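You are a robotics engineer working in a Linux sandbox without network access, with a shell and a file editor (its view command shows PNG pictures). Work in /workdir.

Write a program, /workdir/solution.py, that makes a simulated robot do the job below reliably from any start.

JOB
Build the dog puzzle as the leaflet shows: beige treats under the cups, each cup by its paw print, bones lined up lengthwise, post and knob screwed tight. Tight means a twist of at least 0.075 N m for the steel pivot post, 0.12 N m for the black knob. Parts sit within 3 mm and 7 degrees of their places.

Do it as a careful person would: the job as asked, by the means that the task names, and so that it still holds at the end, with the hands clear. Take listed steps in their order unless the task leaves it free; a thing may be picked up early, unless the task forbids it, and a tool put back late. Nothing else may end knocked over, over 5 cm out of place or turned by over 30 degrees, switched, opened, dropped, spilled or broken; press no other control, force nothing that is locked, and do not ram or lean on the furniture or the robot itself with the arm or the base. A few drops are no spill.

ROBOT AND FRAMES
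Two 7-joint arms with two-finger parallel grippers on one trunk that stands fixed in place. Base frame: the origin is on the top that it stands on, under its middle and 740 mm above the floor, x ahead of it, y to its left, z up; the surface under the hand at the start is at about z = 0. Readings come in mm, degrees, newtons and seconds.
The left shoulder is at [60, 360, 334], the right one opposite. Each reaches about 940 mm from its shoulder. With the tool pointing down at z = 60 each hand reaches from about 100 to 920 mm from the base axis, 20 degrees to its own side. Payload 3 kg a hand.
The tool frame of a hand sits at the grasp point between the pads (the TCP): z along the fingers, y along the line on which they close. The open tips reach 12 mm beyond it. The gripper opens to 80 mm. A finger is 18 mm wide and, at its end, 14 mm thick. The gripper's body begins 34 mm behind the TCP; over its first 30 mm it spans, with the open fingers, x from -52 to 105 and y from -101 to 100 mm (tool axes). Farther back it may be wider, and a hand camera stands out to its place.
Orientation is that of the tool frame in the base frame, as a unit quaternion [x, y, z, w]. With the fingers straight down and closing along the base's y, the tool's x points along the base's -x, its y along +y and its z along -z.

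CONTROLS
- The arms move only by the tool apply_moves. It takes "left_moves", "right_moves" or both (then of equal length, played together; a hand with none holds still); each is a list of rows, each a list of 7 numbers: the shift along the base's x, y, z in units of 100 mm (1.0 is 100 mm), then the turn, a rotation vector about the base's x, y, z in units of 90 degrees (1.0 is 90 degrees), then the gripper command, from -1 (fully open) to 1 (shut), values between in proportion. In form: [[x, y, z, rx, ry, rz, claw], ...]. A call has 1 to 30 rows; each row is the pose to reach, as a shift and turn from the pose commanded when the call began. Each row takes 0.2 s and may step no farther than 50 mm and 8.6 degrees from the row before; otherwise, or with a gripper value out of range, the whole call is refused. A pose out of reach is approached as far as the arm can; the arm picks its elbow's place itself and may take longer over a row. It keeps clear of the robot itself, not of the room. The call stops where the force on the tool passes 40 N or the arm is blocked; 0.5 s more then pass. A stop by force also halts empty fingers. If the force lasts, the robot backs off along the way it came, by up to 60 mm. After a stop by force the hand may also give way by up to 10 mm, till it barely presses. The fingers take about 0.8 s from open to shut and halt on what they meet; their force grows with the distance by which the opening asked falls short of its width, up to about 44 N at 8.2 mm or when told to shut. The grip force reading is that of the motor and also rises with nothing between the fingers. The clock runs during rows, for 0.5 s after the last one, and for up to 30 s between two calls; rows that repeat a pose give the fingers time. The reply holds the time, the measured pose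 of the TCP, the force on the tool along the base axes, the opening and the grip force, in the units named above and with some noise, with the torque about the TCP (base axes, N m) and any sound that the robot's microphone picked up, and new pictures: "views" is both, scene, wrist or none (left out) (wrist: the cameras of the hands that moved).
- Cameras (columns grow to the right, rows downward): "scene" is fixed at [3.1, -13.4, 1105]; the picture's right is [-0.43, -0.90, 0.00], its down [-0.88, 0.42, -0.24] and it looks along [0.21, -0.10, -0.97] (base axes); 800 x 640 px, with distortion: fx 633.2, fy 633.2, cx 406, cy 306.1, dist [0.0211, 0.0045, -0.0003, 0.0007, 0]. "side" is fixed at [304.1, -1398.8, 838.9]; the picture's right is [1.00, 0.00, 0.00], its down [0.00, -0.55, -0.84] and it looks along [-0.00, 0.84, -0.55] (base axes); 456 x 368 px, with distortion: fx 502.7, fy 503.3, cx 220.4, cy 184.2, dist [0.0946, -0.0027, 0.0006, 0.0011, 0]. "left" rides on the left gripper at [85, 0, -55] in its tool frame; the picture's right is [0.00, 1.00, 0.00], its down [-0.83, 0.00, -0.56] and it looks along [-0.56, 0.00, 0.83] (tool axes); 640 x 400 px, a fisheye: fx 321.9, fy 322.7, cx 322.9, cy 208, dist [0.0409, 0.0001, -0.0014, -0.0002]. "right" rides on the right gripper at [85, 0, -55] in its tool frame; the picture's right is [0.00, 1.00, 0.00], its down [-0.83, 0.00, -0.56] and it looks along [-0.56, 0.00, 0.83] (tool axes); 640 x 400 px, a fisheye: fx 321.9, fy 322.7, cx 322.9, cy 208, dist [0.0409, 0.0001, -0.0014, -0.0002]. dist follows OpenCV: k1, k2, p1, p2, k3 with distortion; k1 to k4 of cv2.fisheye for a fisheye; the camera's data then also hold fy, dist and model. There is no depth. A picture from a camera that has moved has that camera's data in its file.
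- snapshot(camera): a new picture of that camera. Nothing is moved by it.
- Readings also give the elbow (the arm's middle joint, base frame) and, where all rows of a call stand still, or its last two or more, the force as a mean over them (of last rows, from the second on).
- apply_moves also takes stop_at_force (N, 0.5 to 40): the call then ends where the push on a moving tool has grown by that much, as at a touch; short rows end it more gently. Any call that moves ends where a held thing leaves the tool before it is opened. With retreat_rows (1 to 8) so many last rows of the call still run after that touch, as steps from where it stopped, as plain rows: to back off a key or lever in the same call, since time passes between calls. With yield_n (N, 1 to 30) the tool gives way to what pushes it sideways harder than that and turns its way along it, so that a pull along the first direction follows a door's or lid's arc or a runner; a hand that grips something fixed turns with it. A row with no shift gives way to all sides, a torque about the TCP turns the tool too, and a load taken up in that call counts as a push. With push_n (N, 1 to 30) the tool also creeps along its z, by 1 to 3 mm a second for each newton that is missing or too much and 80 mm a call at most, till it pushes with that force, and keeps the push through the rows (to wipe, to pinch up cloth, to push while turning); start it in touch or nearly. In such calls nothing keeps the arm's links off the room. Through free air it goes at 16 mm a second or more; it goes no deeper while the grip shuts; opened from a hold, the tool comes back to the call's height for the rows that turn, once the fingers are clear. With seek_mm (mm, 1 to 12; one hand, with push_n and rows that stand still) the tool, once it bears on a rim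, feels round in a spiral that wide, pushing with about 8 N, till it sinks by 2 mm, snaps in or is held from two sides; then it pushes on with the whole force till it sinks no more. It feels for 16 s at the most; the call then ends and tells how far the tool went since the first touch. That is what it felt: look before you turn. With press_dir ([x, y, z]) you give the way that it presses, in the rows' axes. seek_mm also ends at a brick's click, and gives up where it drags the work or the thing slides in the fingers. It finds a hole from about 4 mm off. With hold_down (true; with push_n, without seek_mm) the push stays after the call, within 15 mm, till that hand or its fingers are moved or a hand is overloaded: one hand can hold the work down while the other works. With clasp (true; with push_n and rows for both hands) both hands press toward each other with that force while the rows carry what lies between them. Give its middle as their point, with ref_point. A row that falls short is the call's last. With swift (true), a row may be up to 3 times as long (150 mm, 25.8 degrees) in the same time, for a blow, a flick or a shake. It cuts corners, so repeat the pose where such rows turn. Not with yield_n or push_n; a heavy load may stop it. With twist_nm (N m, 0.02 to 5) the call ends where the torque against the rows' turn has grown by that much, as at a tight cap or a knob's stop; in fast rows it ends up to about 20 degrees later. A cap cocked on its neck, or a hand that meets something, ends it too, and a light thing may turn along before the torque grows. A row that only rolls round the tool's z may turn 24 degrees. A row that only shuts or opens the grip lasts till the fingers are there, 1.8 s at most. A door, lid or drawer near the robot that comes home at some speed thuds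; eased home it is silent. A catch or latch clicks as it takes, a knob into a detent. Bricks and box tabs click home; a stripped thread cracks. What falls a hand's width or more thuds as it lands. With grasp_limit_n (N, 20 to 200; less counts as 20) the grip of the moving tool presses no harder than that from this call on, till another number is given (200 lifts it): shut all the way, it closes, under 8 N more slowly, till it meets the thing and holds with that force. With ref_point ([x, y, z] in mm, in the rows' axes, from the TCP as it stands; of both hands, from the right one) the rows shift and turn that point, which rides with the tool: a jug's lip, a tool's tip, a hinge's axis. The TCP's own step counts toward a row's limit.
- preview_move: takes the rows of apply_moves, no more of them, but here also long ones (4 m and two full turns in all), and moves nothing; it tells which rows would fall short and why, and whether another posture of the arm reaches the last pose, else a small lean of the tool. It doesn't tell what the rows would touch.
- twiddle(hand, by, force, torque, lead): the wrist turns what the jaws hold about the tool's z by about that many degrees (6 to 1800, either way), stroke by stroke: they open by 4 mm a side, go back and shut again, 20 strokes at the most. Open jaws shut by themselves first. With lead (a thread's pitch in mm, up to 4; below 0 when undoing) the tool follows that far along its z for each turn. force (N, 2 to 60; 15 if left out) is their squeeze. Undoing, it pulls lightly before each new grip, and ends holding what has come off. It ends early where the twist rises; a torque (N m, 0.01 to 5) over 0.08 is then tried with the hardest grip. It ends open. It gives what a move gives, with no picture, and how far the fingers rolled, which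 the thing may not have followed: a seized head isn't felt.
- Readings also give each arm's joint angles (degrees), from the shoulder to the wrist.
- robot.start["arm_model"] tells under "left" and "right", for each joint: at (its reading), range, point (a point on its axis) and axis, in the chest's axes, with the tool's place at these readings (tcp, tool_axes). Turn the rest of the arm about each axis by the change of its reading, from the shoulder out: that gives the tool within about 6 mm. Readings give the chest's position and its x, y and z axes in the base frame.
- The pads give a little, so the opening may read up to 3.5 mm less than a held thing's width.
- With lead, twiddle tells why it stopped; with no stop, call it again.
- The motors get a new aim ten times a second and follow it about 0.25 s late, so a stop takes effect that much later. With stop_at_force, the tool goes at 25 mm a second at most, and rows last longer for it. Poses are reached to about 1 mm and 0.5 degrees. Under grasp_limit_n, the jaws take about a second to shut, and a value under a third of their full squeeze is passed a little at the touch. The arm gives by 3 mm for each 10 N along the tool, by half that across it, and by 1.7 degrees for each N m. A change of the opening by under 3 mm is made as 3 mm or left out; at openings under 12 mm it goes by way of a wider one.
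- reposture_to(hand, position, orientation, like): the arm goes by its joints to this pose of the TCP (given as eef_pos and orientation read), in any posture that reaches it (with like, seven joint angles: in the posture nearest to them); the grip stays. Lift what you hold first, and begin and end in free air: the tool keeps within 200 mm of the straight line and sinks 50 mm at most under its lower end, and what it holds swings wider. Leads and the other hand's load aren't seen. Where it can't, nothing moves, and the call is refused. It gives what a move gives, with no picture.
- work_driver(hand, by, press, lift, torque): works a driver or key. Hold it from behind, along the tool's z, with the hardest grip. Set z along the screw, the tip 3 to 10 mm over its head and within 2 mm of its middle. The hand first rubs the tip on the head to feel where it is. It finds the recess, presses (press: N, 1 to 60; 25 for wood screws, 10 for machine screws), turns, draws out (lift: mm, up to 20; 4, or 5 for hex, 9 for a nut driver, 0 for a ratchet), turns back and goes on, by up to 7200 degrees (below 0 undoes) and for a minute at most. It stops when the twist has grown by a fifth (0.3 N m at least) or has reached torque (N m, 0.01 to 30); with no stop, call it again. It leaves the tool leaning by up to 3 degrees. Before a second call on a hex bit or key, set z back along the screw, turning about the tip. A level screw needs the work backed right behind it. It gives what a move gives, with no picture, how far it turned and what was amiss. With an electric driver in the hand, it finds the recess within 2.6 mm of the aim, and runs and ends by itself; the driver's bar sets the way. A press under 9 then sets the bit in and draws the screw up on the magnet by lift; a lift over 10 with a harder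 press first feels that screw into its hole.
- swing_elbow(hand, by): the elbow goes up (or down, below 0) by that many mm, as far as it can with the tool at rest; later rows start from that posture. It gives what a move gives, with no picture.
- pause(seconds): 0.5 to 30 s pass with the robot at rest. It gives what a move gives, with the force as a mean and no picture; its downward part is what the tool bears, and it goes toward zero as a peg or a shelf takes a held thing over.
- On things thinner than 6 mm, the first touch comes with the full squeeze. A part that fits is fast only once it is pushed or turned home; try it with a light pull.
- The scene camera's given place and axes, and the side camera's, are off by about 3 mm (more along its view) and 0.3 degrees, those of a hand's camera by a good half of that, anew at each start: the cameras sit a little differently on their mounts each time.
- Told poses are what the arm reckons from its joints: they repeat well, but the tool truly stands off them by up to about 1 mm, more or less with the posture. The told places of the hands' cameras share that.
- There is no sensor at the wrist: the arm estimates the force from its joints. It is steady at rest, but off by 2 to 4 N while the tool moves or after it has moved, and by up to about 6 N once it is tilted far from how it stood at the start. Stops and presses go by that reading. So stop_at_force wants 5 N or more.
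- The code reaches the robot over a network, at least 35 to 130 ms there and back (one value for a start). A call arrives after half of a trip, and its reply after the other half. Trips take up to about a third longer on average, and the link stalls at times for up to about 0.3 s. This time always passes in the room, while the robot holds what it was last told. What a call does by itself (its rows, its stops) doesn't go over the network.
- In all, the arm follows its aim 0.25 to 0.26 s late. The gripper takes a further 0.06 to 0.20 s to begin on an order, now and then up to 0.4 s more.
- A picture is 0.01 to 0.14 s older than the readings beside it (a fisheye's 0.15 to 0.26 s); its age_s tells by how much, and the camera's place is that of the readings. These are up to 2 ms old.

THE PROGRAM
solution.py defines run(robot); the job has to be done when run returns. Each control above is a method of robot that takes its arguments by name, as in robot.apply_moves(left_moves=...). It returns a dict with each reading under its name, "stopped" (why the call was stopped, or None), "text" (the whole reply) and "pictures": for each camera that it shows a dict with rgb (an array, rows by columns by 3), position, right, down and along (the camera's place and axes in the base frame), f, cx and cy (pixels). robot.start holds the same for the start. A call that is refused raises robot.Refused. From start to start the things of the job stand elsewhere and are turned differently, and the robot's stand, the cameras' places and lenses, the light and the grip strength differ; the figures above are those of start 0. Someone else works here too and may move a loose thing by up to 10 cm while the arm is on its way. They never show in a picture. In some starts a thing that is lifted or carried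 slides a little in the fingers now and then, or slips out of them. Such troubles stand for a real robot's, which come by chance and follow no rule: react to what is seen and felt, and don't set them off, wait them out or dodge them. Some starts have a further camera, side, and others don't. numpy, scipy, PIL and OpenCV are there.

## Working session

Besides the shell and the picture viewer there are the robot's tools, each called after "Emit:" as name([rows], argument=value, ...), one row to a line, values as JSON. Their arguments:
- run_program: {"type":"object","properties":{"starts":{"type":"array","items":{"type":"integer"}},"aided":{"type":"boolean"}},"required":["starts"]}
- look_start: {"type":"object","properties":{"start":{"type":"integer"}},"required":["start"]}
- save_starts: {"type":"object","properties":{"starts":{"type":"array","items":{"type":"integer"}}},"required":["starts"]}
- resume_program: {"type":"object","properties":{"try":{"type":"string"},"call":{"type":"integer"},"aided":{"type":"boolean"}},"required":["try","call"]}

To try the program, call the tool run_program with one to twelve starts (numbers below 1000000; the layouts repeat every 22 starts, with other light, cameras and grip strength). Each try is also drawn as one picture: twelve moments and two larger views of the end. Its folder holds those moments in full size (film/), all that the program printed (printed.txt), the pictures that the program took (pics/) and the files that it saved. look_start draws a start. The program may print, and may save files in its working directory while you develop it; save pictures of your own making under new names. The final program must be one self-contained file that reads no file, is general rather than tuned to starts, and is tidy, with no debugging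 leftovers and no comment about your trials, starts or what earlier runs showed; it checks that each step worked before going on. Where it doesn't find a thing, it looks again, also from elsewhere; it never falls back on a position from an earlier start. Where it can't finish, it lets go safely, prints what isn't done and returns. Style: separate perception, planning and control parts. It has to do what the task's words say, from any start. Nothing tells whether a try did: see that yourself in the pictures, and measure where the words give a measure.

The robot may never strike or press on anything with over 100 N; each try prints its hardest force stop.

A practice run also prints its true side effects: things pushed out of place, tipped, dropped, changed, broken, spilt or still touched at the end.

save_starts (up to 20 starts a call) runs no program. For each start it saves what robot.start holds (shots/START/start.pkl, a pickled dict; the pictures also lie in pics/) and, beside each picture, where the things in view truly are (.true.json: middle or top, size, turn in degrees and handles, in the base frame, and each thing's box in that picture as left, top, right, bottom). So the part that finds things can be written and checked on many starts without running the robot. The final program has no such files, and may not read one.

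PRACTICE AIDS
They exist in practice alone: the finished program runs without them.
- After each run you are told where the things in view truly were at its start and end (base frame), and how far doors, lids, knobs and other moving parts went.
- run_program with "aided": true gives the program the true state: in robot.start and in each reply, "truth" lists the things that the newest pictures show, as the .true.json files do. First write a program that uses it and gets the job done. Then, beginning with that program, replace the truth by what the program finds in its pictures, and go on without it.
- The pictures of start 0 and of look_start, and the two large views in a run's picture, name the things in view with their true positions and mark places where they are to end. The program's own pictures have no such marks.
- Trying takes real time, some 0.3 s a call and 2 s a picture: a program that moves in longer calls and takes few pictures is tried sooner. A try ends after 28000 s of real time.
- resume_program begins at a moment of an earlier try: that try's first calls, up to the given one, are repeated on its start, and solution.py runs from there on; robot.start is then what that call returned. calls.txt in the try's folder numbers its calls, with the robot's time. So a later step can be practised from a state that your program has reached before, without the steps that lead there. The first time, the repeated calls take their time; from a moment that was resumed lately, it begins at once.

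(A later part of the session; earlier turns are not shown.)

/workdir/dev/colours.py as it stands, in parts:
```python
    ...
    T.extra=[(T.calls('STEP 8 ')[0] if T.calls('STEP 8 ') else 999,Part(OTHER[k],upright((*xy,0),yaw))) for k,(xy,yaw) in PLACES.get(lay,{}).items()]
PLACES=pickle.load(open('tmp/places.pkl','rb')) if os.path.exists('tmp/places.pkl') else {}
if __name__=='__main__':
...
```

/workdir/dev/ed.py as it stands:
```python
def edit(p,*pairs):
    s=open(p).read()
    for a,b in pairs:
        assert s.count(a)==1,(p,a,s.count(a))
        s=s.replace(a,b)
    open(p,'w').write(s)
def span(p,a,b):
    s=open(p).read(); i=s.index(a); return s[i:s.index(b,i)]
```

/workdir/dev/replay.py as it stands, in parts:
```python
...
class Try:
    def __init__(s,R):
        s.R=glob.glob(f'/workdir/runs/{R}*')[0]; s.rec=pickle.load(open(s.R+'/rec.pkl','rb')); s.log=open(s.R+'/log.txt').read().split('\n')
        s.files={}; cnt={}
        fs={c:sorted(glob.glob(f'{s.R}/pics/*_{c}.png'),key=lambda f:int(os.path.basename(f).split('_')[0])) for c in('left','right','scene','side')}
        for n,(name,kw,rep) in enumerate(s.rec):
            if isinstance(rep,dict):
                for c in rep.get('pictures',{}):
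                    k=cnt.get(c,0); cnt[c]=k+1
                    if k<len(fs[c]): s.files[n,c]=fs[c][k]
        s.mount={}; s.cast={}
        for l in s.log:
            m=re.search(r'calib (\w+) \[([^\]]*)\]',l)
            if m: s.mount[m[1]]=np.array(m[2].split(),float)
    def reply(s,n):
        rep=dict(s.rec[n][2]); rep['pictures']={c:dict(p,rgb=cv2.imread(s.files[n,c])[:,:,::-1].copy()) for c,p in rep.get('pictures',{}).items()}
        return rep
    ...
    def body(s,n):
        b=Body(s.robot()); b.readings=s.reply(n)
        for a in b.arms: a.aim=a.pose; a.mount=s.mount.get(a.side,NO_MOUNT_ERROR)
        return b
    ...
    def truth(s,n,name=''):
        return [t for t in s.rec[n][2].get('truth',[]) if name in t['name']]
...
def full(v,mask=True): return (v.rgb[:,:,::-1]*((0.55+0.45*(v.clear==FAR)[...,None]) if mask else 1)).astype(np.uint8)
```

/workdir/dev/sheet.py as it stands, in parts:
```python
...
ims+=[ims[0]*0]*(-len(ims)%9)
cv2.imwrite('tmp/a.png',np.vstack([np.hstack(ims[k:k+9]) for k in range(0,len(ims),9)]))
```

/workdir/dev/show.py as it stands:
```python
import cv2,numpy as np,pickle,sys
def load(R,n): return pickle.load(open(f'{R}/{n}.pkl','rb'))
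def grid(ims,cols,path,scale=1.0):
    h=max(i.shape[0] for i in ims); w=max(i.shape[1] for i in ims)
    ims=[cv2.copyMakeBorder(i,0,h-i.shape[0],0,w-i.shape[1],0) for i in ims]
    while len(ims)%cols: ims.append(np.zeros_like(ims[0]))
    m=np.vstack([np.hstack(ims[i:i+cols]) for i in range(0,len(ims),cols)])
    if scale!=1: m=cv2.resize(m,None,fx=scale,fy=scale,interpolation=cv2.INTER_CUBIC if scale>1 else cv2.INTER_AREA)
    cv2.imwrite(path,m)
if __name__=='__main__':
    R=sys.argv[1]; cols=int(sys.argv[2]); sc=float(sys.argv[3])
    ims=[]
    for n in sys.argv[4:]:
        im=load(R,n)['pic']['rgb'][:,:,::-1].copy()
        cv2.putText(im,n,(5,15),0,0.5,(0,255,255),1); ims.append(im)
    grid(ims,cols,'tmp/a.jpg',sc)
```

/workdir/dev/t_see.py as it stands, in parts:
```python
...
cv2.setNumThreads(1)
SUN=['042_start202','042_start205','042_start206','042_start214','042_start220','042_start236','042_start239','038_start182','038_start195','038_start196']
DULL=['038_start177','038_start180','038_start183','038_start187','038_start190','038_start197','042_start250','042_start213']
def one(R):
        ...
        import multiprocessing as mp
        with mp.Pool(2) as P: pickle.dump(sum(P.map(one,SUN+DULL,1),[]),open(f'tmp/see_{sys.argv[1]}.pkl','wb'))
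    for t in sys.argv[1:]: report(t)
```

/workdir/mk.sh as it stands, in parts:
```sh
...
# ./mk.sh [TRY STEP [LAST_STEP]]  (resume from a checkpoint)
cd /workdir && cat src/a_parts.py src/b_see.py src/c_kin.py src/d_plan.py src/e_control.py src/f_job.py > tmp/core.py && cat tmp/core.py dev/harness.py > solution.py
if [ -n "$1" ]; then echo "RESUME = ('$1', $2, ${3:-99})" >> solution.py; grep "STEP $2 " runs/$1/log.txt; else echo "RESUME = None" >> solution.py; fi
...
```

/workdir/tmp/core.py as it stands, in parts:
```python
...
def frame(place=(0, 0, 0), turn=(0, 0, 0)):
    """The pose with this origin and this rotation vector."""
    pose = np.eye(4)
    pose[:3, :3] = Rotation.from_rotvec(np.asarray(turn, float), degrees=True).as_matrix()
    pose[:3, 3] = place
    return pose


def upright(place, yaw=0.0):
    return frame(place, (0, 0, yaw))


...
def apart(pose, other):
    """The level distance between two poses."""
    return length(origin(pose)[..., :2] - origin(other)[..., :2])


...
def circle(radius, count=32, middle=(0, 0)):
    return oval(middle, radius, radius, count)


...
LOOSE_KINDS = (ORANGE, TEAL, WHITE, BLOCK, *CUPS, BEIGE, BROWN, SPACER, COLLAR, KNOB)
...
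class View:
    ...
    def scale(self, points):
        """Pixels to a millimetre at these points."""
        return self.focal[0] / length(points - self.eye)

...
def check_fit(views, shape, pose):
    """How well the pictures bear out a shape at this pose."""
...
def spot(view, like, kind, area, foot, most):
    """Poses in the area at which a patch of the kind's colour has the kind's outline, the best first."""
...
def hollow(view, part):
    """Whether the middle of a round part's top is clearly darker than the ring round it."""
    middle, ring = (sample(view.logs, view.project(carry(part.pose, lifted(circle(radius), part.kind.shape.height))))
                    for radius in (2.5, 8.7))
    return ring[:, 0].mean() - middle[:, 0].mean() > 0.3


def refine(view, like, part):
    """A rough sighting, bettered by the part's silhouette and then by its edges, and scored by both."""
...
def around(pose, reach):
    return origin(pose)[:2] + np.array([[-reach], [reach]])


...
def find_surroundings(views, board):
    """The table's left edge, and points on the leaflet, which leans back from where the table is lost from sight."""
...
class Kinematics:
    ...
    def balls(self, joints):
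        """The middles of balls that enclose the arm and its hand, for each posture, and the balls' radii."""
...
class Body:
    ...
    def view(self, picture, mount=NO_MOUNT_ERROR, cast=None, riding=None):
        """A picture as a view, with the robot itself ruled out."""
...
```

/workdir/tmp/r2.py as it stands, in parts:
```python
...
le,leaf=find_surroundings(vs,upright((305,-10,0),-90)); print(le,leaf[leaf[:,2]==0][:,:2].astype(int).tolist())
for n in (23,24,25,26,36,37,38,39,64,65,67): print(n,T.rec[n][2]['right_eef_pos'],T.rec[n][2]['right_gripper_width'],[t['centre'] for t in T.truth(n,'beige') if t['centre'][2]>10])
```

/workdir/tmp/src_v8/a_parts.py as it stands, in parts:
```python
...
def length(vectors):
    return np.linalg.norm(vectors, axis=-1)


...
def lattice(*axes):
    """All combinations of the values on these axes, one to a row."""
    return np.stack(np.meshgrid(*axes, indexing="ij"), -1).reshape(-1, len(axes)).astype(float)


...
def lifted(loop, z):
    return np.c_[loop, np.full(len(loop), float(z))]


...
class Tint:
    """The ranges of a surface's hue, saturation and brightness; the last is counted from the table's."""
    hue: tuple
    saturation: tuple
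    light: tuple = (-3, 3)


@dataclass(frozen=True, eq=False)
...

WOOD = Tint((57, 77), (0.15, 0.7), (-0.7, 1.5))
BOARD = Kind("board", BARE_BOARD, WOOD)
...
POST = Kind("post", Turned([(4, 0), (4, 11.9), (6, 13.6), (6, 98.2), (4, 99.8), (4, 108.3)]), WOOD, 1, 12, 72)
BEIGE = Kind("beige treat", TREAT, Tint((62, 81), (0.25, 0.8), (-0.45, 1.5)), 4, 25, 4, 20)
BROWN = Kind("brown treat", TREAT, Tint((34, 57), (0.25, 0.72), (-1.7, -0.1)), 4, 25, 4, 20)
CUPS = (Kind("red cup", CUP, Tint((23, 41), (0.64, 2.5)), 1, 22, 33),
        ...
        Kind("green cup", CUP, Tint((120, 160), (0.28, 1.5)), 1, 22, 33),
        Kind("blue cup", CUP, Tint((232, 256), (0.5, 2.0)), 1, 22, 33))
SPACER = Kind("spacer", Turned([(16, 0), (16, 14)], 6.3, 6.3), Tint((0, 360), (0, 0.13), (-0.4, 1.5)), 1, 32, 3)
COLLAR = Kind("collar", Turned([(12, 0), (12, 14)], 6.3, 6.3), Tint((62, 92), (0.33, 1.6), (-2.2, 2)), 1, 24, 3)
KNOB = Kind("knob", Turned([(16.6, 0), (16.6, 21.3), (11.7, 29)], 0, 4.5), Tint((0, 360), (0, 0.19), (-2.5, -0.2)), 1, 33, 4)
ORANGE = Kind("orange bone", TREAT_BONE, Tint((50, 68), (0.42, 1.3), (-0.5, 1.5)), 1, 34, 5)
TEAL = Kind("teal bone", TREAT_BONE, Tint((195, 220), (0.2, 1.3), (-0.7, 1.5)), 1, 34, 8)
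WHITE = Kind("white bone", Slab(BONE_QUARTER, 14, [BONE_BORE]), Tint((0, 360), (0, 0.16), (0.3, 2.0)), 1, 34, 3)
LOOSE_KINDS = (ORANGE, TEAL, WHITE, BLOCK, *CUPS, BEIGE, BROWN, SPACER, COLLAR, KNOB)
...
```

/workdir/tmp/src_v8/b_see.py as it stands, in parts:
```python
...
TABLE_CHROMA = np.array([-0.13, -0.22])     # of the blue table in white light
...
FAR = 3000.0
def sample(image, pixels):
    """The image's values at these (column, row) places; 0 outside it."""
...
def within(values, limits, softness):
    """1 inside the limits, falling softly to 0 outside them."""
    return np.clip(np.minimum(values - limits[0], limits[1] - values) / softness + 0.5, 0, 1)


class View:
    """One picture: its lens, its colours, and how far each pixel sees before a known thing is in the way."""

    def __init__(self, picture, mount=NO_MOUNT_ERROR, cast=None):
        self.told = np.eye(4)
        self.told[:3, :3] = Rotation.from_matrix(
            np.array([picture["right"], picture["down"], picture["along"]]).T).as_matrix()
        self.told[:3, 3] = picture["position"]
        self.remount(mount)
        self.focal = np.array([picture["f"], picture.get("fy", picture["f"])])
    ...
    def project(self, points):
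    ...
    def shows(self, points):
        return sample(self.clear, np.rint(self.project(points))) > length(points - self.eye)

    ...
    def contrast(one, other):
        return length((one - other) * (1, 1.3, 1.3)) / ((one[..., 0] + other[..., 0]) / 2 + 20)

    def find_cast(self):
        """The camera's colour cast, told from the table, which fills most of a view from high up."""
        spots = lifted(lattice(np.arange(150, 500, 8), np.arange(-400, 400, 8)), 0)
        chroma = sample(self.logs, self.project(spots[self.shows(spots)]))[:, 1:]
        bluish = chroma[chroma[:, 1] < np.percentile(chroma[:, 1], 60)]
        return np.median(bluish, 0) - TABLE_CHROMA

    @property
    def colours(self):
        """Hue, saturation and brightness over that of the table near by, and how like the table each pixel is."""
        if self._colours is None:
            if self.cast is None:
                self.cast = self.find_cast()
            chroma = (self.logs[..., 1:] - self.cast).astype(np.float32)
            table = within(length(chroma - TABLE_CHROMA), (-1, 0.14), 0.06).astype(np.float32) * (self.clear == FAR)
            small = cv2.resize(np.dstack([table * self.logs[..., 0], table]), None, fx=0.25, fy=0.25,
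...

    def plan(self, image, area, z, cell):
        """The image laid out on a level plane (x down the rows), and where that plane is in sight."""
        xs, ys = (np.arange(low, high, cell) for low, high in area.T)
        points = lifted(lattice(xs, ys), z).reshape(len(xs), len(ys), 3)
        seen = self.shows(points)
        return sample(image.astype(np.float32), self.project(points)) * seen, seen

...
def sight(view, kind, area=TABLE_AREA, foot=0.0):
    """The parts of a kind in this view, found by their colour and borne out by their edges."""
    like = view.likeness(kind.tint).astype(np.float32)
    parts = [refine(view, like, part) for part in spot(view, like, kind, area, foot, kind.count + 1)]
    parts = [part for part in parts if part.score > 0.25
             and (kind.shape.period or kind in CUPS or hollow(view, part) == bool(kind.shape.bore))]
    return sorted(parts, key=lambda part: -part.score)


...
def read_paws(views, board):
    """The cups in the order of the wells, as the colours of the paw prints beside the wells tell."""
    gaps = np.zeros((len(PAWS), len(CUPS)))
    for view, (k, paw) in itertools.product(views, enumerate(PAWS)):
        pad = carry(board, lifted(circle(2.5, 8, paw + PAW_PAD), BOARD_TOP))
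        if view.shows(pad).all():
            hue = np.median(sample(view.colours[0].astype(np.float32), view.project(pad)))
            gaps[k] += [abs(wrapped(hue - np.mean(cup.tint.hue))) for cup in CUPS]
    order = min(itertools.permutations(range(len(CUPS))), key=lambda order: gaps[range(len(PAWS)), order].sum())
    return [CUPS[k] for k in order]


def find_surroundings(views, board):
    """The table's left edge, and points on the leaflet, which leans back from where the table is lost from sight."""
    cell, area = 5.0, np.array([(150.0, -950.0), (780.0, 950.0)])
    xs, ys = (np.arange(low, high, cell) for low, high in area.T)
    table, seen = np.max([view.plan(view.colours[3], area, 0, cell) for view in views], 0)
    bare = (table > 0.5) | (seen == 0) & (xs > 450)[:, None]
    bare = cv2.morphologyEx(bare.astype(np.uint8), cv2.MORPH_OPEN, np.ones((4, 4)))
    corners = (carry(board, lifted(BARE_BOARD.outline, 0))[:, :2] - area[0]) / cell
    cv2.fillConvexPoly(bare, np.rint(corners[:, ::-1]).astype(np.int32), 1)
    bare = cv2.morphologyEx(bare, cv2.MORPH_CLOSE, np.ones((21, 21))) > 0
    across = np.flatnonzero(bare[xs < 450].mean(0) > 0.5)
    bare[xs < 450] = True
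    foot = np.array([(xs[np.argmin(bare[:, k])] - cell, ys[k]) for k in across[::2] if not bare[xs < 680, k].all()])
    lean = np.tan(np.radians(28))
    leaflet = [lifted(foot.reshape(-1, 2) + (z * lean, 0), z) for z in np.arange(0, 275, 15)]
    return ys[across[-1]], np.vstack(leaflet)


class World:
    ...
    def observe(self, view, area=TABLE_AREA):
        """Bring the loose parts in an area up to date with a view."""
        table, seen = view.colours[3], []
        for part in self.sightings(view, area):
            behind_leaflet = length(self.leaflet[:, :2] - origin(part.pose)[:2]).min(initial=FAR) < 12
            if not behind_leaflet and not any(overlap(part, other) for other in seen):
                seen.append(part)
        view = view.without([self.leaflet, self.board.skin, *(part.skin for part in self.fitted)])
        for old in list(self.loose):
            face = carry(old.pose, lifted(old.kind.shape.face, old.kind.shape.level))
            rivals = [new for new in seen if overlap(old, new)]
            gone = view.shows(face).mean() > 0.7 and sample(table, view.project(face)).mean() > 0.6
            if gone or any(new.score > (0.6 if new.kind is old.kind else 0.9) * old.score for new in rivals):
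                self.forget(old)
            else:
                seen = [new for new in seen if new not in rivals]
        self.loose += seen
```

```bash
cd /workdir && python3 - <<'E'
import sys; sys.path.insert(0,'dev')
from ed import edit, span
import pickle,numpy as np
P=pickle.load(open('tmp/places.pkl','rb')); P[0]['collar']=(np.array([155.,-247.]),0.); pickle.dump(P,open('tmp/places.pkl','wb'))
p='src/b_see.py'
edit(p,(span(p,'    def find_cast(self):','    def plan(self, image'),'''    def find_cast(self):
        """The camera's colour cast, told from the table in the shade, which fills most of a view from high up."""
        spots = lifted(lattice(np.arange(150, 500, 8), np.arange(-400, 400, 8)), 0)
        logs = sample(self.logs, self.project(spots[self.shows(spots)]))
        logs = logs[logs[:, 0] < np.percentile(logs[:, 0], 70)]
        casts = logs[:, 1:] - TABLE_CHROMA * vividness(logs[:, :1])
        return np.median(casts[casts[:, 1] < np.percentile(casts[:, 1], 70)], 0)

    @property
    def colours(self):
        if self._colours is None:
            self._colours = Colours(self.logs, self.cast, self.clear == FAR)
        return self._colours

'''),
('''class View:
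''','''def vividness(brightness):
    """The share of its saturation that a colour of this brightness keeps in a picture."""
    return np.maximum(1 - (np.exp(brightness) / 265) ** 2, 0.25)


class Colours:
    """A picture's hue and saturation, its brightness over that of the table near by, and how like the table each pixel is."""

    def __init__(self, logs, cast, clear):
        vivid = vividness(logs[..., 0])
        chroma = (logs[..., 1:] - cast.astype(np.float32)) / vivid[..., None]
        self.hue = np.degrees(np.arctan2(chroma[..., 1], chroma[..., 0])) % 360
        self.saturation = length(chroma)
        self.table = within(length(chroma - TABLE_CHROMA) * np.sqrt(vivid), (-1, 0.14), 0.06).astype(np.float32) * clear
        self.light = self.over_table(logs[..., 0] - np.log(vivid) / 2)
        warmth = self.over_table(logs[..., 2])
        self.bleached = within(vivid, (-1, 0.5), 0.15) * within(self.light, (0.05, 9), 0.1) * within(warmth, (0.035, 0.3), 0.03)

    def over_table(self, image):
        small = cv2.resize(np.dstack([self.table * image, self.table]), None, fx=0.25, fy=0.25, interpolation=cv2.INTER_AREA)
        sums = (cv2.GaussianBlur(small, (0, 0), 6) + 0.02 * cv2.GaussianBlur(small, (0, 0), 25)
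                + 1e-4 * small.mean((0, 1)) + 1e-8 * np.float32([image.mean() - 0.3, 1]))
        return image - cv2.resize(sums[..., 0] / sums[..., 1], image.shape[::-1])

    def likeness(self, tint):
        """For each pixel, how well it agrees with a tint, from 0 to 1."""
        like = within(self.saturation, (tint.saturation[0] or -1, tint.saturation[1]), 0.08) * within(self.light, tint.light, 0.25)
        like = like * within(self.hue, tint.hue, 8) if tint.hue != (0, 360) else like
        return np.maximum(like, self.bleached * tint.pale).astype(np.float32)


class View:
'''),
('view.likeness(kind.tint).astype(np.float32)','view.colours.likeness(kind.tint)'),
('view.colours[0].astype(np.float32)','view.colours.hue'),
('view.plan(view.colours[3]','view.plan(view.colours.table'),
('table, seen = view.colours[3], []','table, seen = view.colours.table, []'))
edit('src/a_parts.py',
('''    light: tuple = (-3, 3)
''','''    light: tuple = (-3, 3)
    pale: bool = False          # whether sunlight bleaches it to white
'''),
('Tint((57, 77), (0.15, 0.7), (-0.7, 1.5))','Tint((57, 77), (0.15, 0.8), (-0.7, 3), True)'),
('Tint((62, 81), (0.25, 0.8), (-0.45, 1.5))','Tint((62, 83), (0.25, 0.9), (-0.45, 3), True)'),
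('Tint((34, 57), (0.25, 0.72), (-1.7, -0.1))','Tint((34, 57), (0.25, 0.75), (-1.9, 0.4))'),
('(0, 0.13), (-0.4, 1.5))','(0, 0.15), (-0.4, 3), True)'),
('Tint((50, 68), (0.42, 1.3), (-0.5, 1.5))','Tint((50, 73), (0.5, 1.6), (-0.7, 3))'),
('(0.2, 1.3), (-0.7, 1.5))','(0.2, 1.5), (-0.7, 3))'),
('(0, 0.16), (0.3, 2.0))','(0, 0.2), (0.3, 3), True)'),
('Tint((232, 256), (0.5, 2.0))','Tint((232, 256), (0.52, 2.0))'))
E
./mk.sh && time python3 dev/t_see.py new1
```

```text
2089 tmp/core.py
== new1
beige treat   far 208/211 0.51 near 255/256 0.60 sunfar  47/ 58 0.55 sunnear  48/ 50 0.56 FP 28 0.41
blue cup      far  45/ 45 0.64 near  44/ 44 0.66 sunfar  13/ 13 0.70 sunnear  10/ 10 0.65 FP 0 0.00
brown treat   far 311/314 0.50 near 263/263 0.61                                          FP 0 0.00
collar        far  48/ 73 0.56 near  27/ 35 0.67 sunfar   5/  9 0.51 sunnear   5/  5 0.66 FP 0 0.00
green cup     far  62/ 62 0.61 near  13/ 13 0.72                                          FP 0 0.00
knob          far  53/ 67 0.64 near  27/ 27 0.64                                          FP 4 0.32
orange bone   far  24/ 24 0.74 near  12/ 13 0.76 sunfar   7/  7 0.69                      FP 0 0.00
post's block  far  52/ 65 0.68 near  27/ 28 0.74                                          FP 0 0.00
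red cup       far  71/ 71 0.55 near  50/ 50 0.65                                          FP 0 0.00
spacer        far  62/ 65 0.72 near  23/ 26 0.73 sunfar   1/  2 0.89                      FP 0 0.00
teal bone     far  43/ 43 0.82 near  12/ 12 0.82                                          FP 0 0.00
white bone    far  41/ 43 0.67 near  15/ 15 0.75                                          FP 2 0.25
yellow cup    far  68/ 68 0.55 near  24/ 24 0.65                                          FP 0 0.00
real	3m32.473s
user	6m23.174s
sys	0m11.619s
```

```bash
cd /workdir && cat > dev/v_see.py <<'E'
import sys; sys.path.insert(0,'dev')
from replay import *
rows=pickle.load(open(f'tmp/see_{sys.argv[1]}.pkl','rb')); rows=[r for r in rows if eval(sys.argv[2])]; print(len(rows)); ims=[]; TT={}
for r in rows[::max(1,-(-len(rows)//60))]:
    T=TT.get(r[0]) or TT.setdefault(r[0],Try(r[0])); v=T.view(r[1],r[2]); P=np.array([*r[4],10.]); uv=v.project(P[None])[0]; s=int((90 if 'bone' in r[3] else 45)*v.scale(P))
    im=cv2.getRectSubPix(v.rgb[:,:,::-1].copy(),(2*s,2*s),(float(uv[0]),float(uv[1]))); im=cv2.resize(im,(150,150),interpolation=cv2.INTER_CUBIC); im=np.clip(im*min(2.5,230/np.percentile(im,99)),0,255).astype(np.uint8)
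    cv2.putText(im,f"{r[0][-3:]}{r[2][0]}{r[1]} {r[3][:9]}",(2,12),0,.42,(0,0,255)); cv2.circle(im,(75,75),2,(255,0,255),-1); ims.append(im)
ims+=[ims[0]*0]*(-len(ims)%12)
cv2.imwrite('tmp/a.png',np.vstack([np.hstack(ims[k:k+12]) for k in range(0,len(ims),12)]))
E
python3 dev/v_see.py new1 "r[5]==0 and not (r[3]=='collar' and r[0][-3:]=='220')"
```

```text
91
```

View /workdir/tmp/a.png

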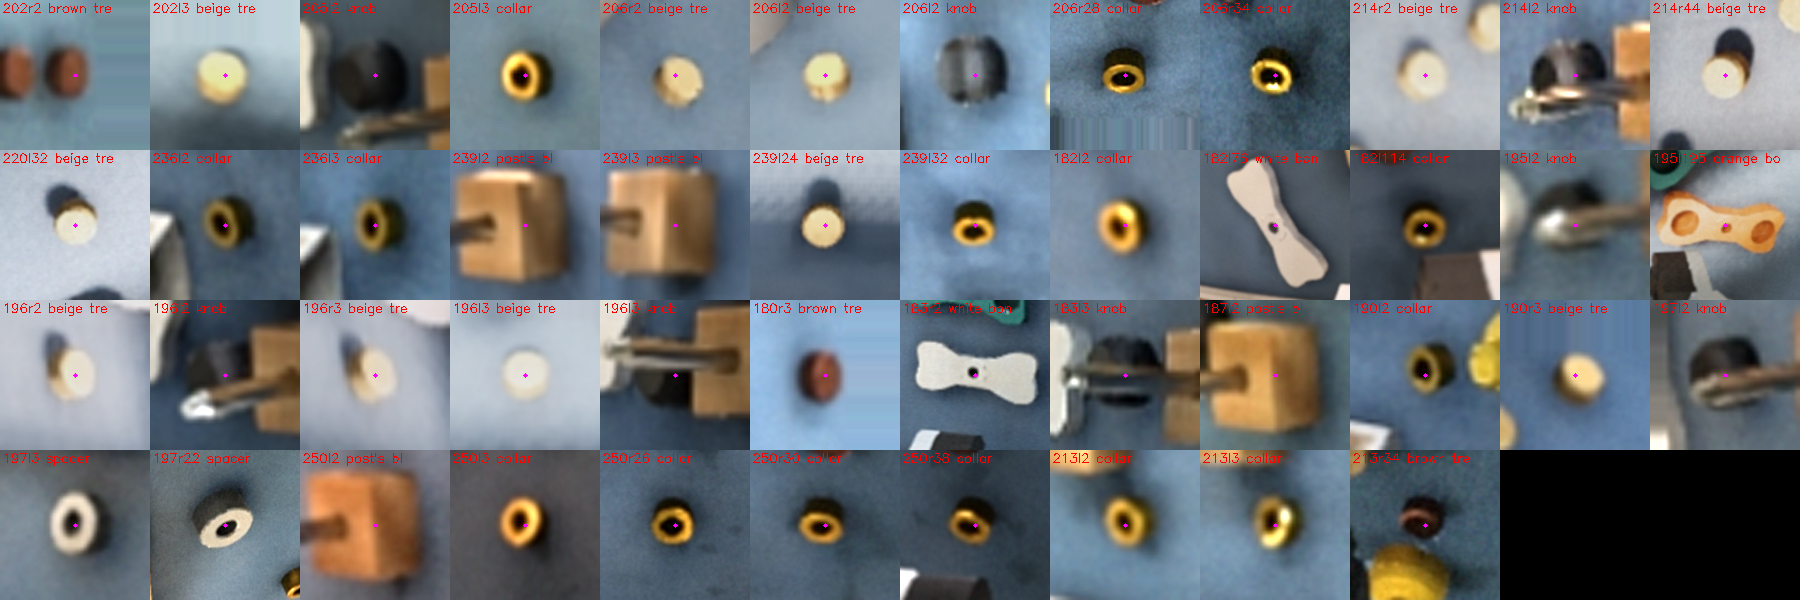

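```bash
cd /workdir && cat > dev/why.py <<'E'
import sys; sys.path.insert(0,'dev')
from replay import *
rows=pickle.load(open(f'tmp/see_{sys.argv[1]}.pkl','rb')); rows=[r for r in rows if eval(sys.argv[2])]; TT={}; ims=[]
for r in rows[:24]:
    T=TT.get(r[0]) or TT.setdefault(r[0],Try(r[0])); v=T.view(r[1],r[2]); kind=[k for k in LOOSE_KINDS if k.name==r[3].replace('FP ','')][0]; P=np.array([*r[4],0.])
    like=v.colours.likeness(kind.tint); s=''
    for p in spot(v,like,kind,around(frame(P),15),0,1):
        q=refine(v,like,p); f=check_fit([v],kind.shape,q.pose); s=f'spot {p.score:.2f} off {apart(q.pose,frame(P)):.1f} score {q.score:.2f} support {f.support:.2f} hollow {not kind.shape.period and hollow(v,q)} grain {v.grain:.3f}'
    print(r[0][-3:],r[2][0],r[1],r[3],int(r[7]),s)
    P[2]=10; uv=v.project(P[None])[0]; s=int((90 if 'bone' in r[3] else 35)*v.scale(P)); col=[]
    for im in (v.rgb[:,:,::-1].copy(),np.uint8(255*np.dstack([v.colours.table,like,v.colours.bleached]))):
        col.append(cv2.resize(cv2.getRectSubPix(im,(2*s,2*s),(float(uv[0]),float(uv[1]))),(140,140)))
    ims.append(np.vstack(col))
ims+=[ims[0]*0]*(-len(ims)%12)
cv2.imwrite('tmp/a.png',np.vstack([np.hstack(ims[k:k+12]) for k in range(0,len(ims),12)]))
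E
python3 dev/why.py new1 "r[5]==0 and not (r[3]=='collar' and r[0][-3:]=='220') and (r[7]<400 or 'bone' in r[3] or r[8]>120 and r[2]=='left')"
```

```text
202 l 2 beige treat 607 spot 0.50 off 44.8 score 0.00 support 0.00 hollow False grain 0.018
202 l 3 beige treat 623 spot 0.42 off 41.1 score 0.01 support 0.03 hollow False grain 0.019
206 l 2 beige treat 607 spot 0.50 off 0.9 score 0.38 support 0.79 hollow False grain 0.015
206 l 2 beige treat 611 spot 0.57 off 0.7 score 0.52 support 0.81 hollow False grain 0.015
206 r 26 collar 365 spot 0.99 off 0.7 score 0.69 support 0.94 hollow True grain 0.026
206 r 28 collar 263 spot 0.81 off 0.9 score 0.80 support 0.96 hollow True grain 0.023
206 r 34 collar 395 spot 0.91 off 1.8 score 0.75 support 0.90 hollow True grain 0.032
214 r 22 post's block 374 spot 0.65 off 1.0 score 0.67 support 0.84 hollow False grain 0.032
214 r 44 beige treat 324 spot 0.95 off 2.0 score 0.37 support 0.49 hollow False grain 0.030
220 l 32 beige treat 349 spot 0.92 off 1.2 score 0.29 support 0.40 hollow False grain 0.028
239 l 24 beige treat 324 spot 0.49 off 1.6 score 0.23 support 0.49 hollow False grain 0.011
239 r 36 spacer 265 spot 0.35 off 1.8 score 0.28 support 0.89 hollow True grain 0.013
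182 l 76 white bone 405 spot 0.68 off 1.5 score 0.55 support 0.81 hollow False grain 0.013
182 l 114 collar 373 spot 0.93 off 8.2 score 0.55 support 0.67 hollow False grain 0.014
195 l 195 orange bone 392 spot 0.58 off 5.6 score 0.22 support 0.37 hollow False grain 0.021
196 l 2 beige treat 549 spot 0.44 off 56.8 score 0.00 support 0.00 hollow False grain 0.015
196 l 3 beige treat 582 spot 0.47 off 44.9 score 0.00 support 0.00 hollow False grain 0.016
183 r 2 white bone 554 spot 0.61 off 3.7 score 0.44 support 0.71 hollow False grain 0.022
197 r 22 spacer 229 spot 0.71 off 9.2 score 0.16 support 0.32 hollow False grain 0.019
197 l 151 spacer 205 spot 0.51 off 19.7 score 0.08 support 0.20 hollow False grain 0.020
250 r 22 collar 389 spot 0.95 off 2.3 score 0.66 support 0.82 hollow True grain 0.018
250 r 26 collar 366 spot 0.99 off 1.8 score 0.61 support 0.80 hollow True grain 0.016
250 r 28 collar 264 spot 0.82 off 1.5 score 0.73 support 0.88 hollow True grain 0.014
250 r 34 collar 397 spot 0.96 off 2.3 score 0.67 support 0.83 hollow True grain 0.020
```

View /workdir/tmp/a.png

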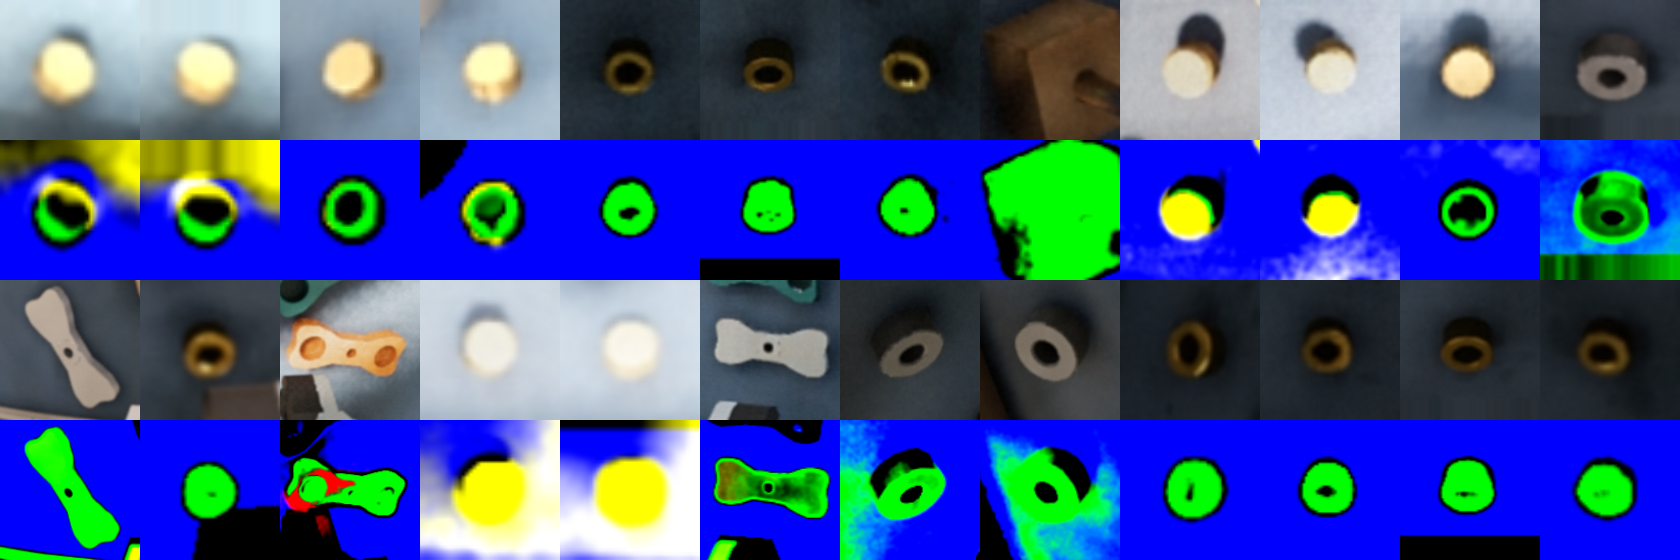

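```bash
cd /workdir && python3 - <<'E'
import sys; sys.path.insert(0,'dev')
from ed import edit, span
p='src/b_see.py'
edit(p,('** 2, 0.25)','** 2, 0.33)'),
('(0.035, 0.3), 0.03)','(0.035, 0.5), 0.03)'),
('return np.maximum(like, self.bleached * tint.pale).astype(np.float32)','return (np.maximum(like, self.bleached) * (1 - self.table) if tint.pale else like).astype(np.float32)'),
('''        return length((one - other) * (1, 1.3, 1.3)) / ((one[..., 0] + other[..., 0]) / 2 + 20)
''','''        level = (one[..., 0] + other[..., 0]) / 2
        return length((one - other) * (1, 1.3, 1.3)) / ((level + 20) * vividness(level))
'''),
('(np.exp(brightness) / 265)','(level / 265)'),('def vividness(brightness):','def vividness(level):'),
('a colour of this brightness keeps','a colour with this pixel level keeps'),
('vividness(logs[..., 0])','vividness(np.exp(logs[..., 0]))'),('vividness(logs[:, :1])','vividness(np.exp(logs[:, :1]))'),
('foot, kind.count + 1)]','foot, kind.count + (4 if kind.shape.radius < 20 else 1))]'))
edit('src/a_parts.py',('(0.5, 1.6), (-0.7, 3))','(0.5, 1.6), (-0.7, 3), True)'),('(0, 0.15), (-0.4, 3), True)','(0, 0.17), (-0.6, 3), True)'))
E
./mk.sh && time python3 dev/t_see.py new2
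```

```text
2090 tmp/core.py
== new2
beige treat   far 205/211 0.52 near 256/256 0.62 sunfar  58/ 58 0.58 sunnear  50/ 50 0.57 FP 26 0.43
blue cup      far  45/ 45 0.64 near  44/ 44 0.66 sunfar  13/ 13 0.72 sunnear  10/ 10 0.66 FP 0 0.00
brown treat   far 311/314 0.50 near 263/263 0.61                                          FP 1 0.27
collar        far  68/ 73 0.56 near  34/ 35 0.68 sunfar   9/  9 0.53 sunnear   5/  5 0.71 FP 0 0.00
green cup     far  62/ 62 0.61 near  13/ 13 0.72                                          FP 0 0.00
knob          far  56/ 67 0.62 near  27/ 27 0.64                                          FP 4 0.32
orange bone   far  24/ 24 0.77 near  13/ 13 0.79 sunfar   6/  7 0.67                      FP 0 0.00
post's block  far  53/ 65 0.68 near  27/ 28 0.74                                          FP 0 0.00
red cup       far  71/ 71 0.55 near  50/ 50 0.65                                          FP 0 0.00
spacer        far  65/ 65 0.73 near  26/ 27 0.77 sunfar   1/  2 0.75                      FP 0 0.00
teal bone     far  43/ 43 0.83 near  12/ 12 0.84                                          FP 0 0.00
white bone    far  41/ 43 0.75 near  15/ 15 0.80                                          FP 2 0.28
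yellow cup    far  68/ 68 0.55 near  24/ 24 0.65                                          FP 0 0.00
real	3m26.718s
user	6m21.968s
sys	0m10.418s
```

```bash
cd /workdir && python3 - <<'E'
import sys; sys.path.insert(0,'dev')
from replay import *
T=Try('038_start182'); b=T.truth(2,'board')[0]; board=upright((*b['centre'][:2],0),b['yaw'])
edge,L=find_surroundings([T.view(n,c) for n in(2,3) for c in('left','right')],board); print(edge,L.min(0),L.max(0))
ims=[]
for n,c in [(0,'side'),(0,'scene'),(105,'right'),(84,'right'),(139,'right'),(144,'right')]:
    if (n,c) not in T.files: c='left'
    if n==0: pic=T.reply(0)['pictures'][c]; v=View(pic); im=pic['rgb'][:,:,::-1].copy()
    else: v=T.view(n,c); im=np.clip(full(v,False)*1.5,0,255).astype(np.uint8)
    for p in v.project(L[::3]): cv2.circle(im,(int(p[0]),int(p[1])),1,(0,0,255),-1)
    for q in ([698,-372,309],[698,-449,311],[718,-359,304]):
        p=v.project(np.array([q],float))[0]; cv2.circle(im,(int(p[0]),int(p[1])),4,(0,255,0),1)
    im=cv2.resize(im,None,fx=400/im.shape[0],fy=400/im.shape[0]); ims.append(np.pad(im,((0,0),(0,640-im.shape[1]),(0,0))))
cv2.imwrite('tmp/a.png',np.vstack([np.hstack(ims[:3]),np.hstack(ims[3:])]))
for n in (102,141,177): print(T.rec[n][2]['text'][:420].replace('\n',' | '))
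E
```

```text
450.0 [ 560. -775.    0.] [ 803.56 -285.    270.  ]
time_s: 223.7 | left_eef_pos: [399.9, 329.7, 600.2] | left_orientation: [-0.003, 1.0, 0.001, -0.002] | left_wrist_force: [-1.0, -1.4, 0.8] | left_torque: [-0.02, -0.19, -0.01] | left_gripper_width: 43.7 | left_finger_force: 0.1 | left_joint angles: [5.0, -33.0, 0.1, 110.6, 0.0, 102.7, 5.4] | left_elbow: [-42.9, 369.1, 643.9] | right_eef_pos: [697.9, -372.4, 320.7] | right_orientation: [-0.015, 0.994, 0.002, -0.109] | right_wrist_force: [-
time_s: 316.5 | left_eef_pos: [400.1, 330.2, 600.5] | left_orientation: [-0.001, 1.0, 0.0, 0.002] | left_wrist_force: [-1.9, -1.4, 0.6] | left_torque: [0.16, -0.2, 0.05] | left_gripper_width: 38.6 | left_finger_force: 0.0 | left_joint angles: [5.0, -33.2, 0.0, 110.7, 0.0, 102.3, 5.1] | left_elbow: [-44.1, 369.1, 643.8] | right_eef_pos: [697.6, -449.2, 322.9] | right_orientation: [-0.6, 0.793, -0.068, -0.075] | right_wrist_force: [-29.8, -
time_s: 408.2 | left_eef_pos: [399.8, 328.9, 599.6] | left_orientation: [0.0, 1.0, -0.001, 0.0] | left_wrist_force: [0.3, -1.6, 1.0] | left_torque: [0.12, -0.04, -0.06] | left_gripper_width: 38.6 | left_finger_force: 0.0 | left_joint angles: [5.0, -33.2, 0.1, 110.8, 0.2, 102.4, 5.1] | left_elbow: [-44.1, 368.9, 644.0] | right_eef_pos: [717.8, -359.4, 316.3] | right_orientation: [0.898, -0.429, 0.09, 0.036] | right_wrist_force: [-0.7, -0.7
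```

View /workdir/tmp/a.png

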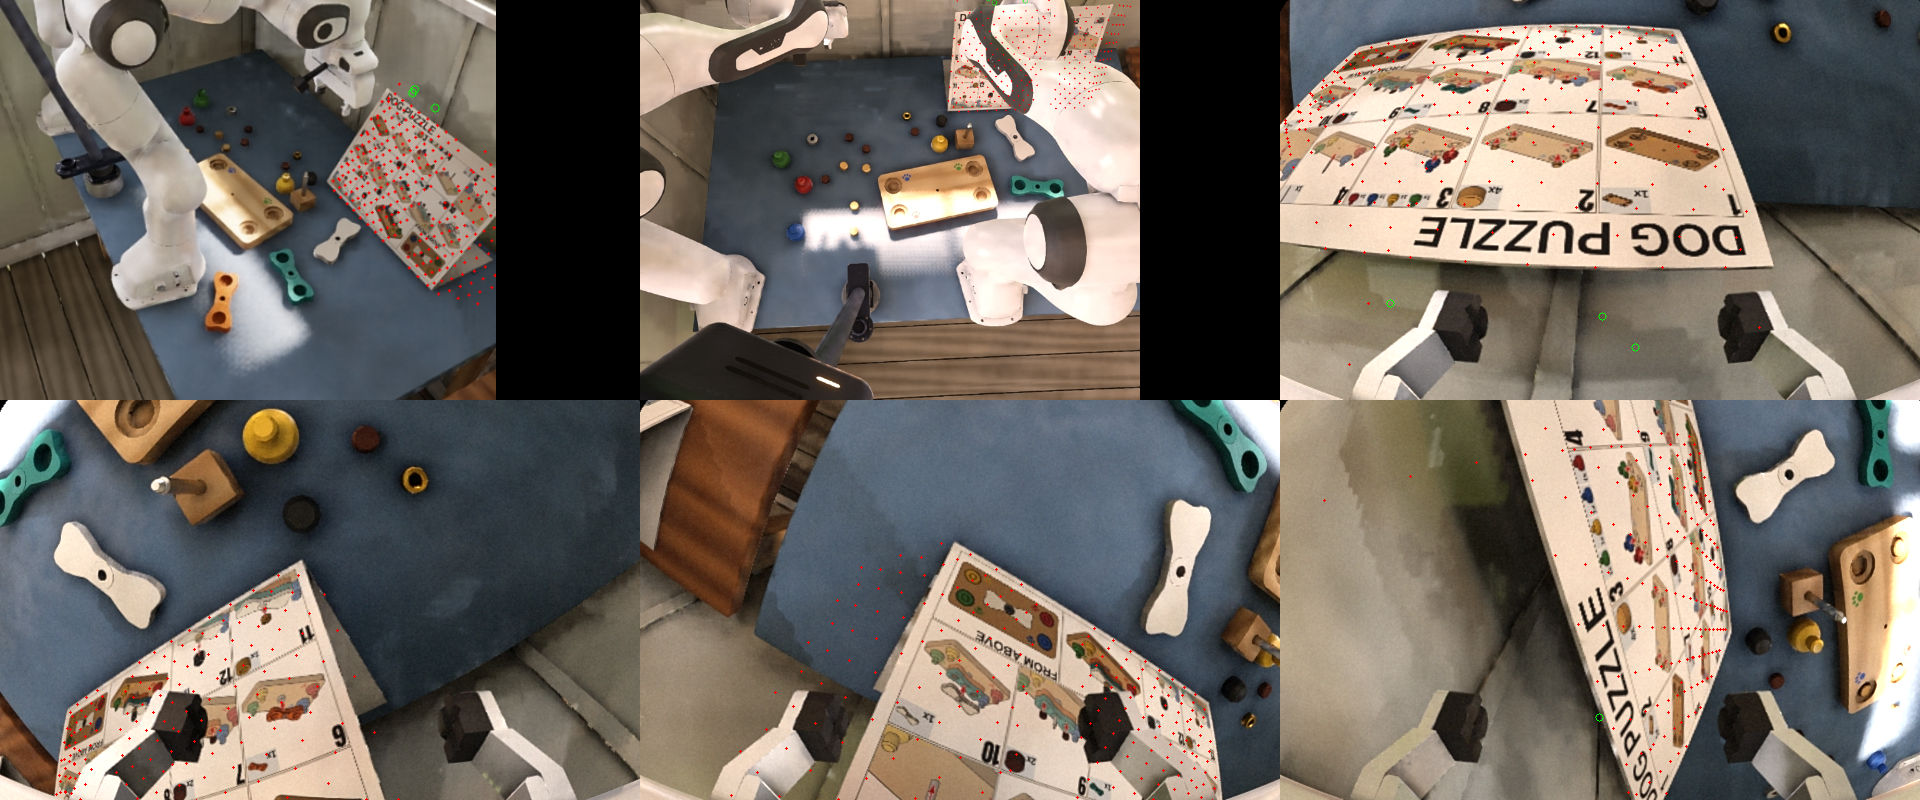

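```bash
cd /workdir && python3 - <<'E'
import sys; sys.path.insert(0,'dev')
from replay import *
from scipy.optimize import least_squares
T=Try('038_start182')
side=View(T.reply(0)['pictures']['side']); v=T.view(105,'right'); v84=T.view(84,'right'); v139=T.view(139,'right'); v144=T.view(144,'right')
def tri(obs,x0): r=least_squares(lambda p:np.concatenate([w.project(p[None])[0]-np.array(u) for w,u in obs]),x0); return r.x,r.fun
print('top',tri([(v,(492,266)),(side,(357,81))],np.array([690,-290,280.])))
print('foot',tri([(v,(401,28)),(v84,(302,161))],np.array([560,-290,0.])))
def hit(w,u,z): return least_squares(lambda p:w.project(np.array([[*p,z]]))[0]-np.array(u),[600,-400.]).x
print(hit(v139,(313,143),0),hit(v84,(302,161),0),hit(v84,(387,308),0))
# top edge in 105 and 144
def line(p):
    out=[]
    for w,us in ((v,[(492,266),(320,267),(100,252)]),(v144,[(170,0+2),(315,398-2)][:0]+[(222,2),(375,396)])):
        pts=w.project(np.c_[np.full(900,p[0]),np.linspace(-750,-250,900),np.full(900,p[1])])
        out+=[length(pts-np.array(u)).min() for u in us]
    return out
r=least_squares(line,[690,290.],diff_step=1e-2); print(r.x,r.fun)
for n in (102,141,177): r=T.rec[n][2]; print(r['right_wrist_force'],r['right_torque'],r['right_gripper_width'])
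E
```

```text
top (array([ 699.36, -294.73,  276.71]), array([ 0.11, -0.06,  0.67,  0.3 ]))
foot (array([ 557.81, -285.05,   11.52]), array([ 0.18,  0.27, -0.25, -0.09]))
[ 558.73 -705.65] [ 559.58 -286.69] [ 761.71 -290.86]
[702.04 272.4 ] [ 0.21  0.24  2.44 10.2  15.05]
[-0.8, 0.0, 2.1] [0.04, -0.05, 0.13] 79.9
[-29.8, -4.1, 14.7] [0.31, -3.71, -0.56] 79.9
[-0.7, -0.7, 3.3] [0.05, 0.14, 0.08] 79.9
```

```bash
cd /workdir && python3 - <<'E'
import sys; sys.path.insert(0,'dev')
from replay import *
T=Try('038_start182')
for n in (101,102,141,176,177):
    a=T.body(n).arms[1]; (m,),r=a.kinematics.balls(a.joints); k=(m[:,0]+r).argmax(); print(n,(m[:,0]+r).max().round(),k,m[k])
for d in sorted(glob.glob('runs/038*')+glob.glob('runs/042*')):
    T=Try(os.path.basename(d)); vs=[T.view(n,c) for n in(2,3) for c in('left','right')]; b=T.truth(2,'board')[0]; board=upright((*b['centre'][:2],0),b['yaw'])
    area=np.array([(150.,-950),(950,950)]); tab=np.max([v.plan(v.colours.table,area,0,5.)[0] for v in vs],0)>.5
    tab=cv2.morphologyEx(tab.astype(np.uint8),cv2.MORPH_OPEN,np.ones((4,4))); rows=np.flatnonzero(tab.sum(1)>40)
    edge,L=find_surroundings(vs,board); print(d[-3:],int(d[-3:])%22,'far',150+5*rows[-1],'left',edge,'foot',np.median(L[L[:,2]==0,0]),L[:,1].min(),L[:,1].max(),'board',b['centre'][:2])
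E
```

```text
101 693.0 20 [636.61 -23.06 522.16]
102 806.0 20 [ 750.12 -372.47  555.62]
141 806.0 23 [ 765.57 -454.28  392.47]
176 764.0 23 [ 723.53 -481.24  387.56]
177 802.0 23 [ 761.81 -306.49  385.6 ]
177 1 far 770 left 450.0 foot 540.0 -760.0 -290.0 board [279.0, -220.0]
180 4 far 770 left 845.0 foot 555.0 -310.0 110.0 board [257.0, 181.0]
182 6 far 775 left 450.0 foot 560.0 -775.0 -285.0 board [285.0, -228.0]
183 7 far 770 left 550.0 foot 550.0 -550.0 -180.0 board [286.0, -121.0]
185 9 far 770 left 845.0 foot 540.0 -280.0 130.0 board [284.0, 186.0]
187 11 far 770 left 450.0 foot 522.5 -770.0 -270.0 board [298.0, -208.0]
188 12 far 770 left 845.0 foot 530.0 -190.0 230.0 board [305.0, 190.0]
190 14 far 770 left 450.0 foot 550.0 -765.0 -275.0 board [321.0, -222.0]
192 16 far 775 left 450.0 foot 560.0 -860.0 -330.0 board [264.0, -210.0]
195 19 far 770 left 450.0 foot 560.0 -780.0 -300.0 board [286.0, -190.0]
196 20 far 770 left 650.0 foot 515.0 -550.0 650.0 board [323.0, -21.0]
197 21 far 770 left 450.0 foot 555.0 -755.0 -275.0 board [303.0, -211.0]
202 4 far 770 left 845.0 foot 555.0 -310.0 110.0 board [257.0, 181.0]
203 5 far 770 left 450.0 foot 555.0 -860.0 -310.0 board [260.0, -185.0]
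205 7 far 770 left 550.0 foot 555.0 -550.0 -180.0 board [286.0, -121.0]
206 8 far 775 left 450.0 foot 550.0 -745.0 -275.0 board [261.0, -222.0]
213 15 far 770 left 550.0 foot 555.0 -555.0 -145.0 board [324.0, -133.0]
214 16 far 775 left 450.0 foot 560.0 -855.0 -335.0 board [264.0, -210.0]
220 0 far 775 left 450.0 foot 540.0 -860.0 -310.0 board [318.0, -225.0]
236 16 far 770 left 450.0 foot 555.0 -860.0 -330.0 board [264.0, -210.0]
239 19 far 770 left 450.0 foot 565.0 -780.0 -300.0 board [286.0, -190.0]
250 8 far 770 left 450.0 foot 550.0 -760.0 -270.0 board [261.0, -222.0]
```

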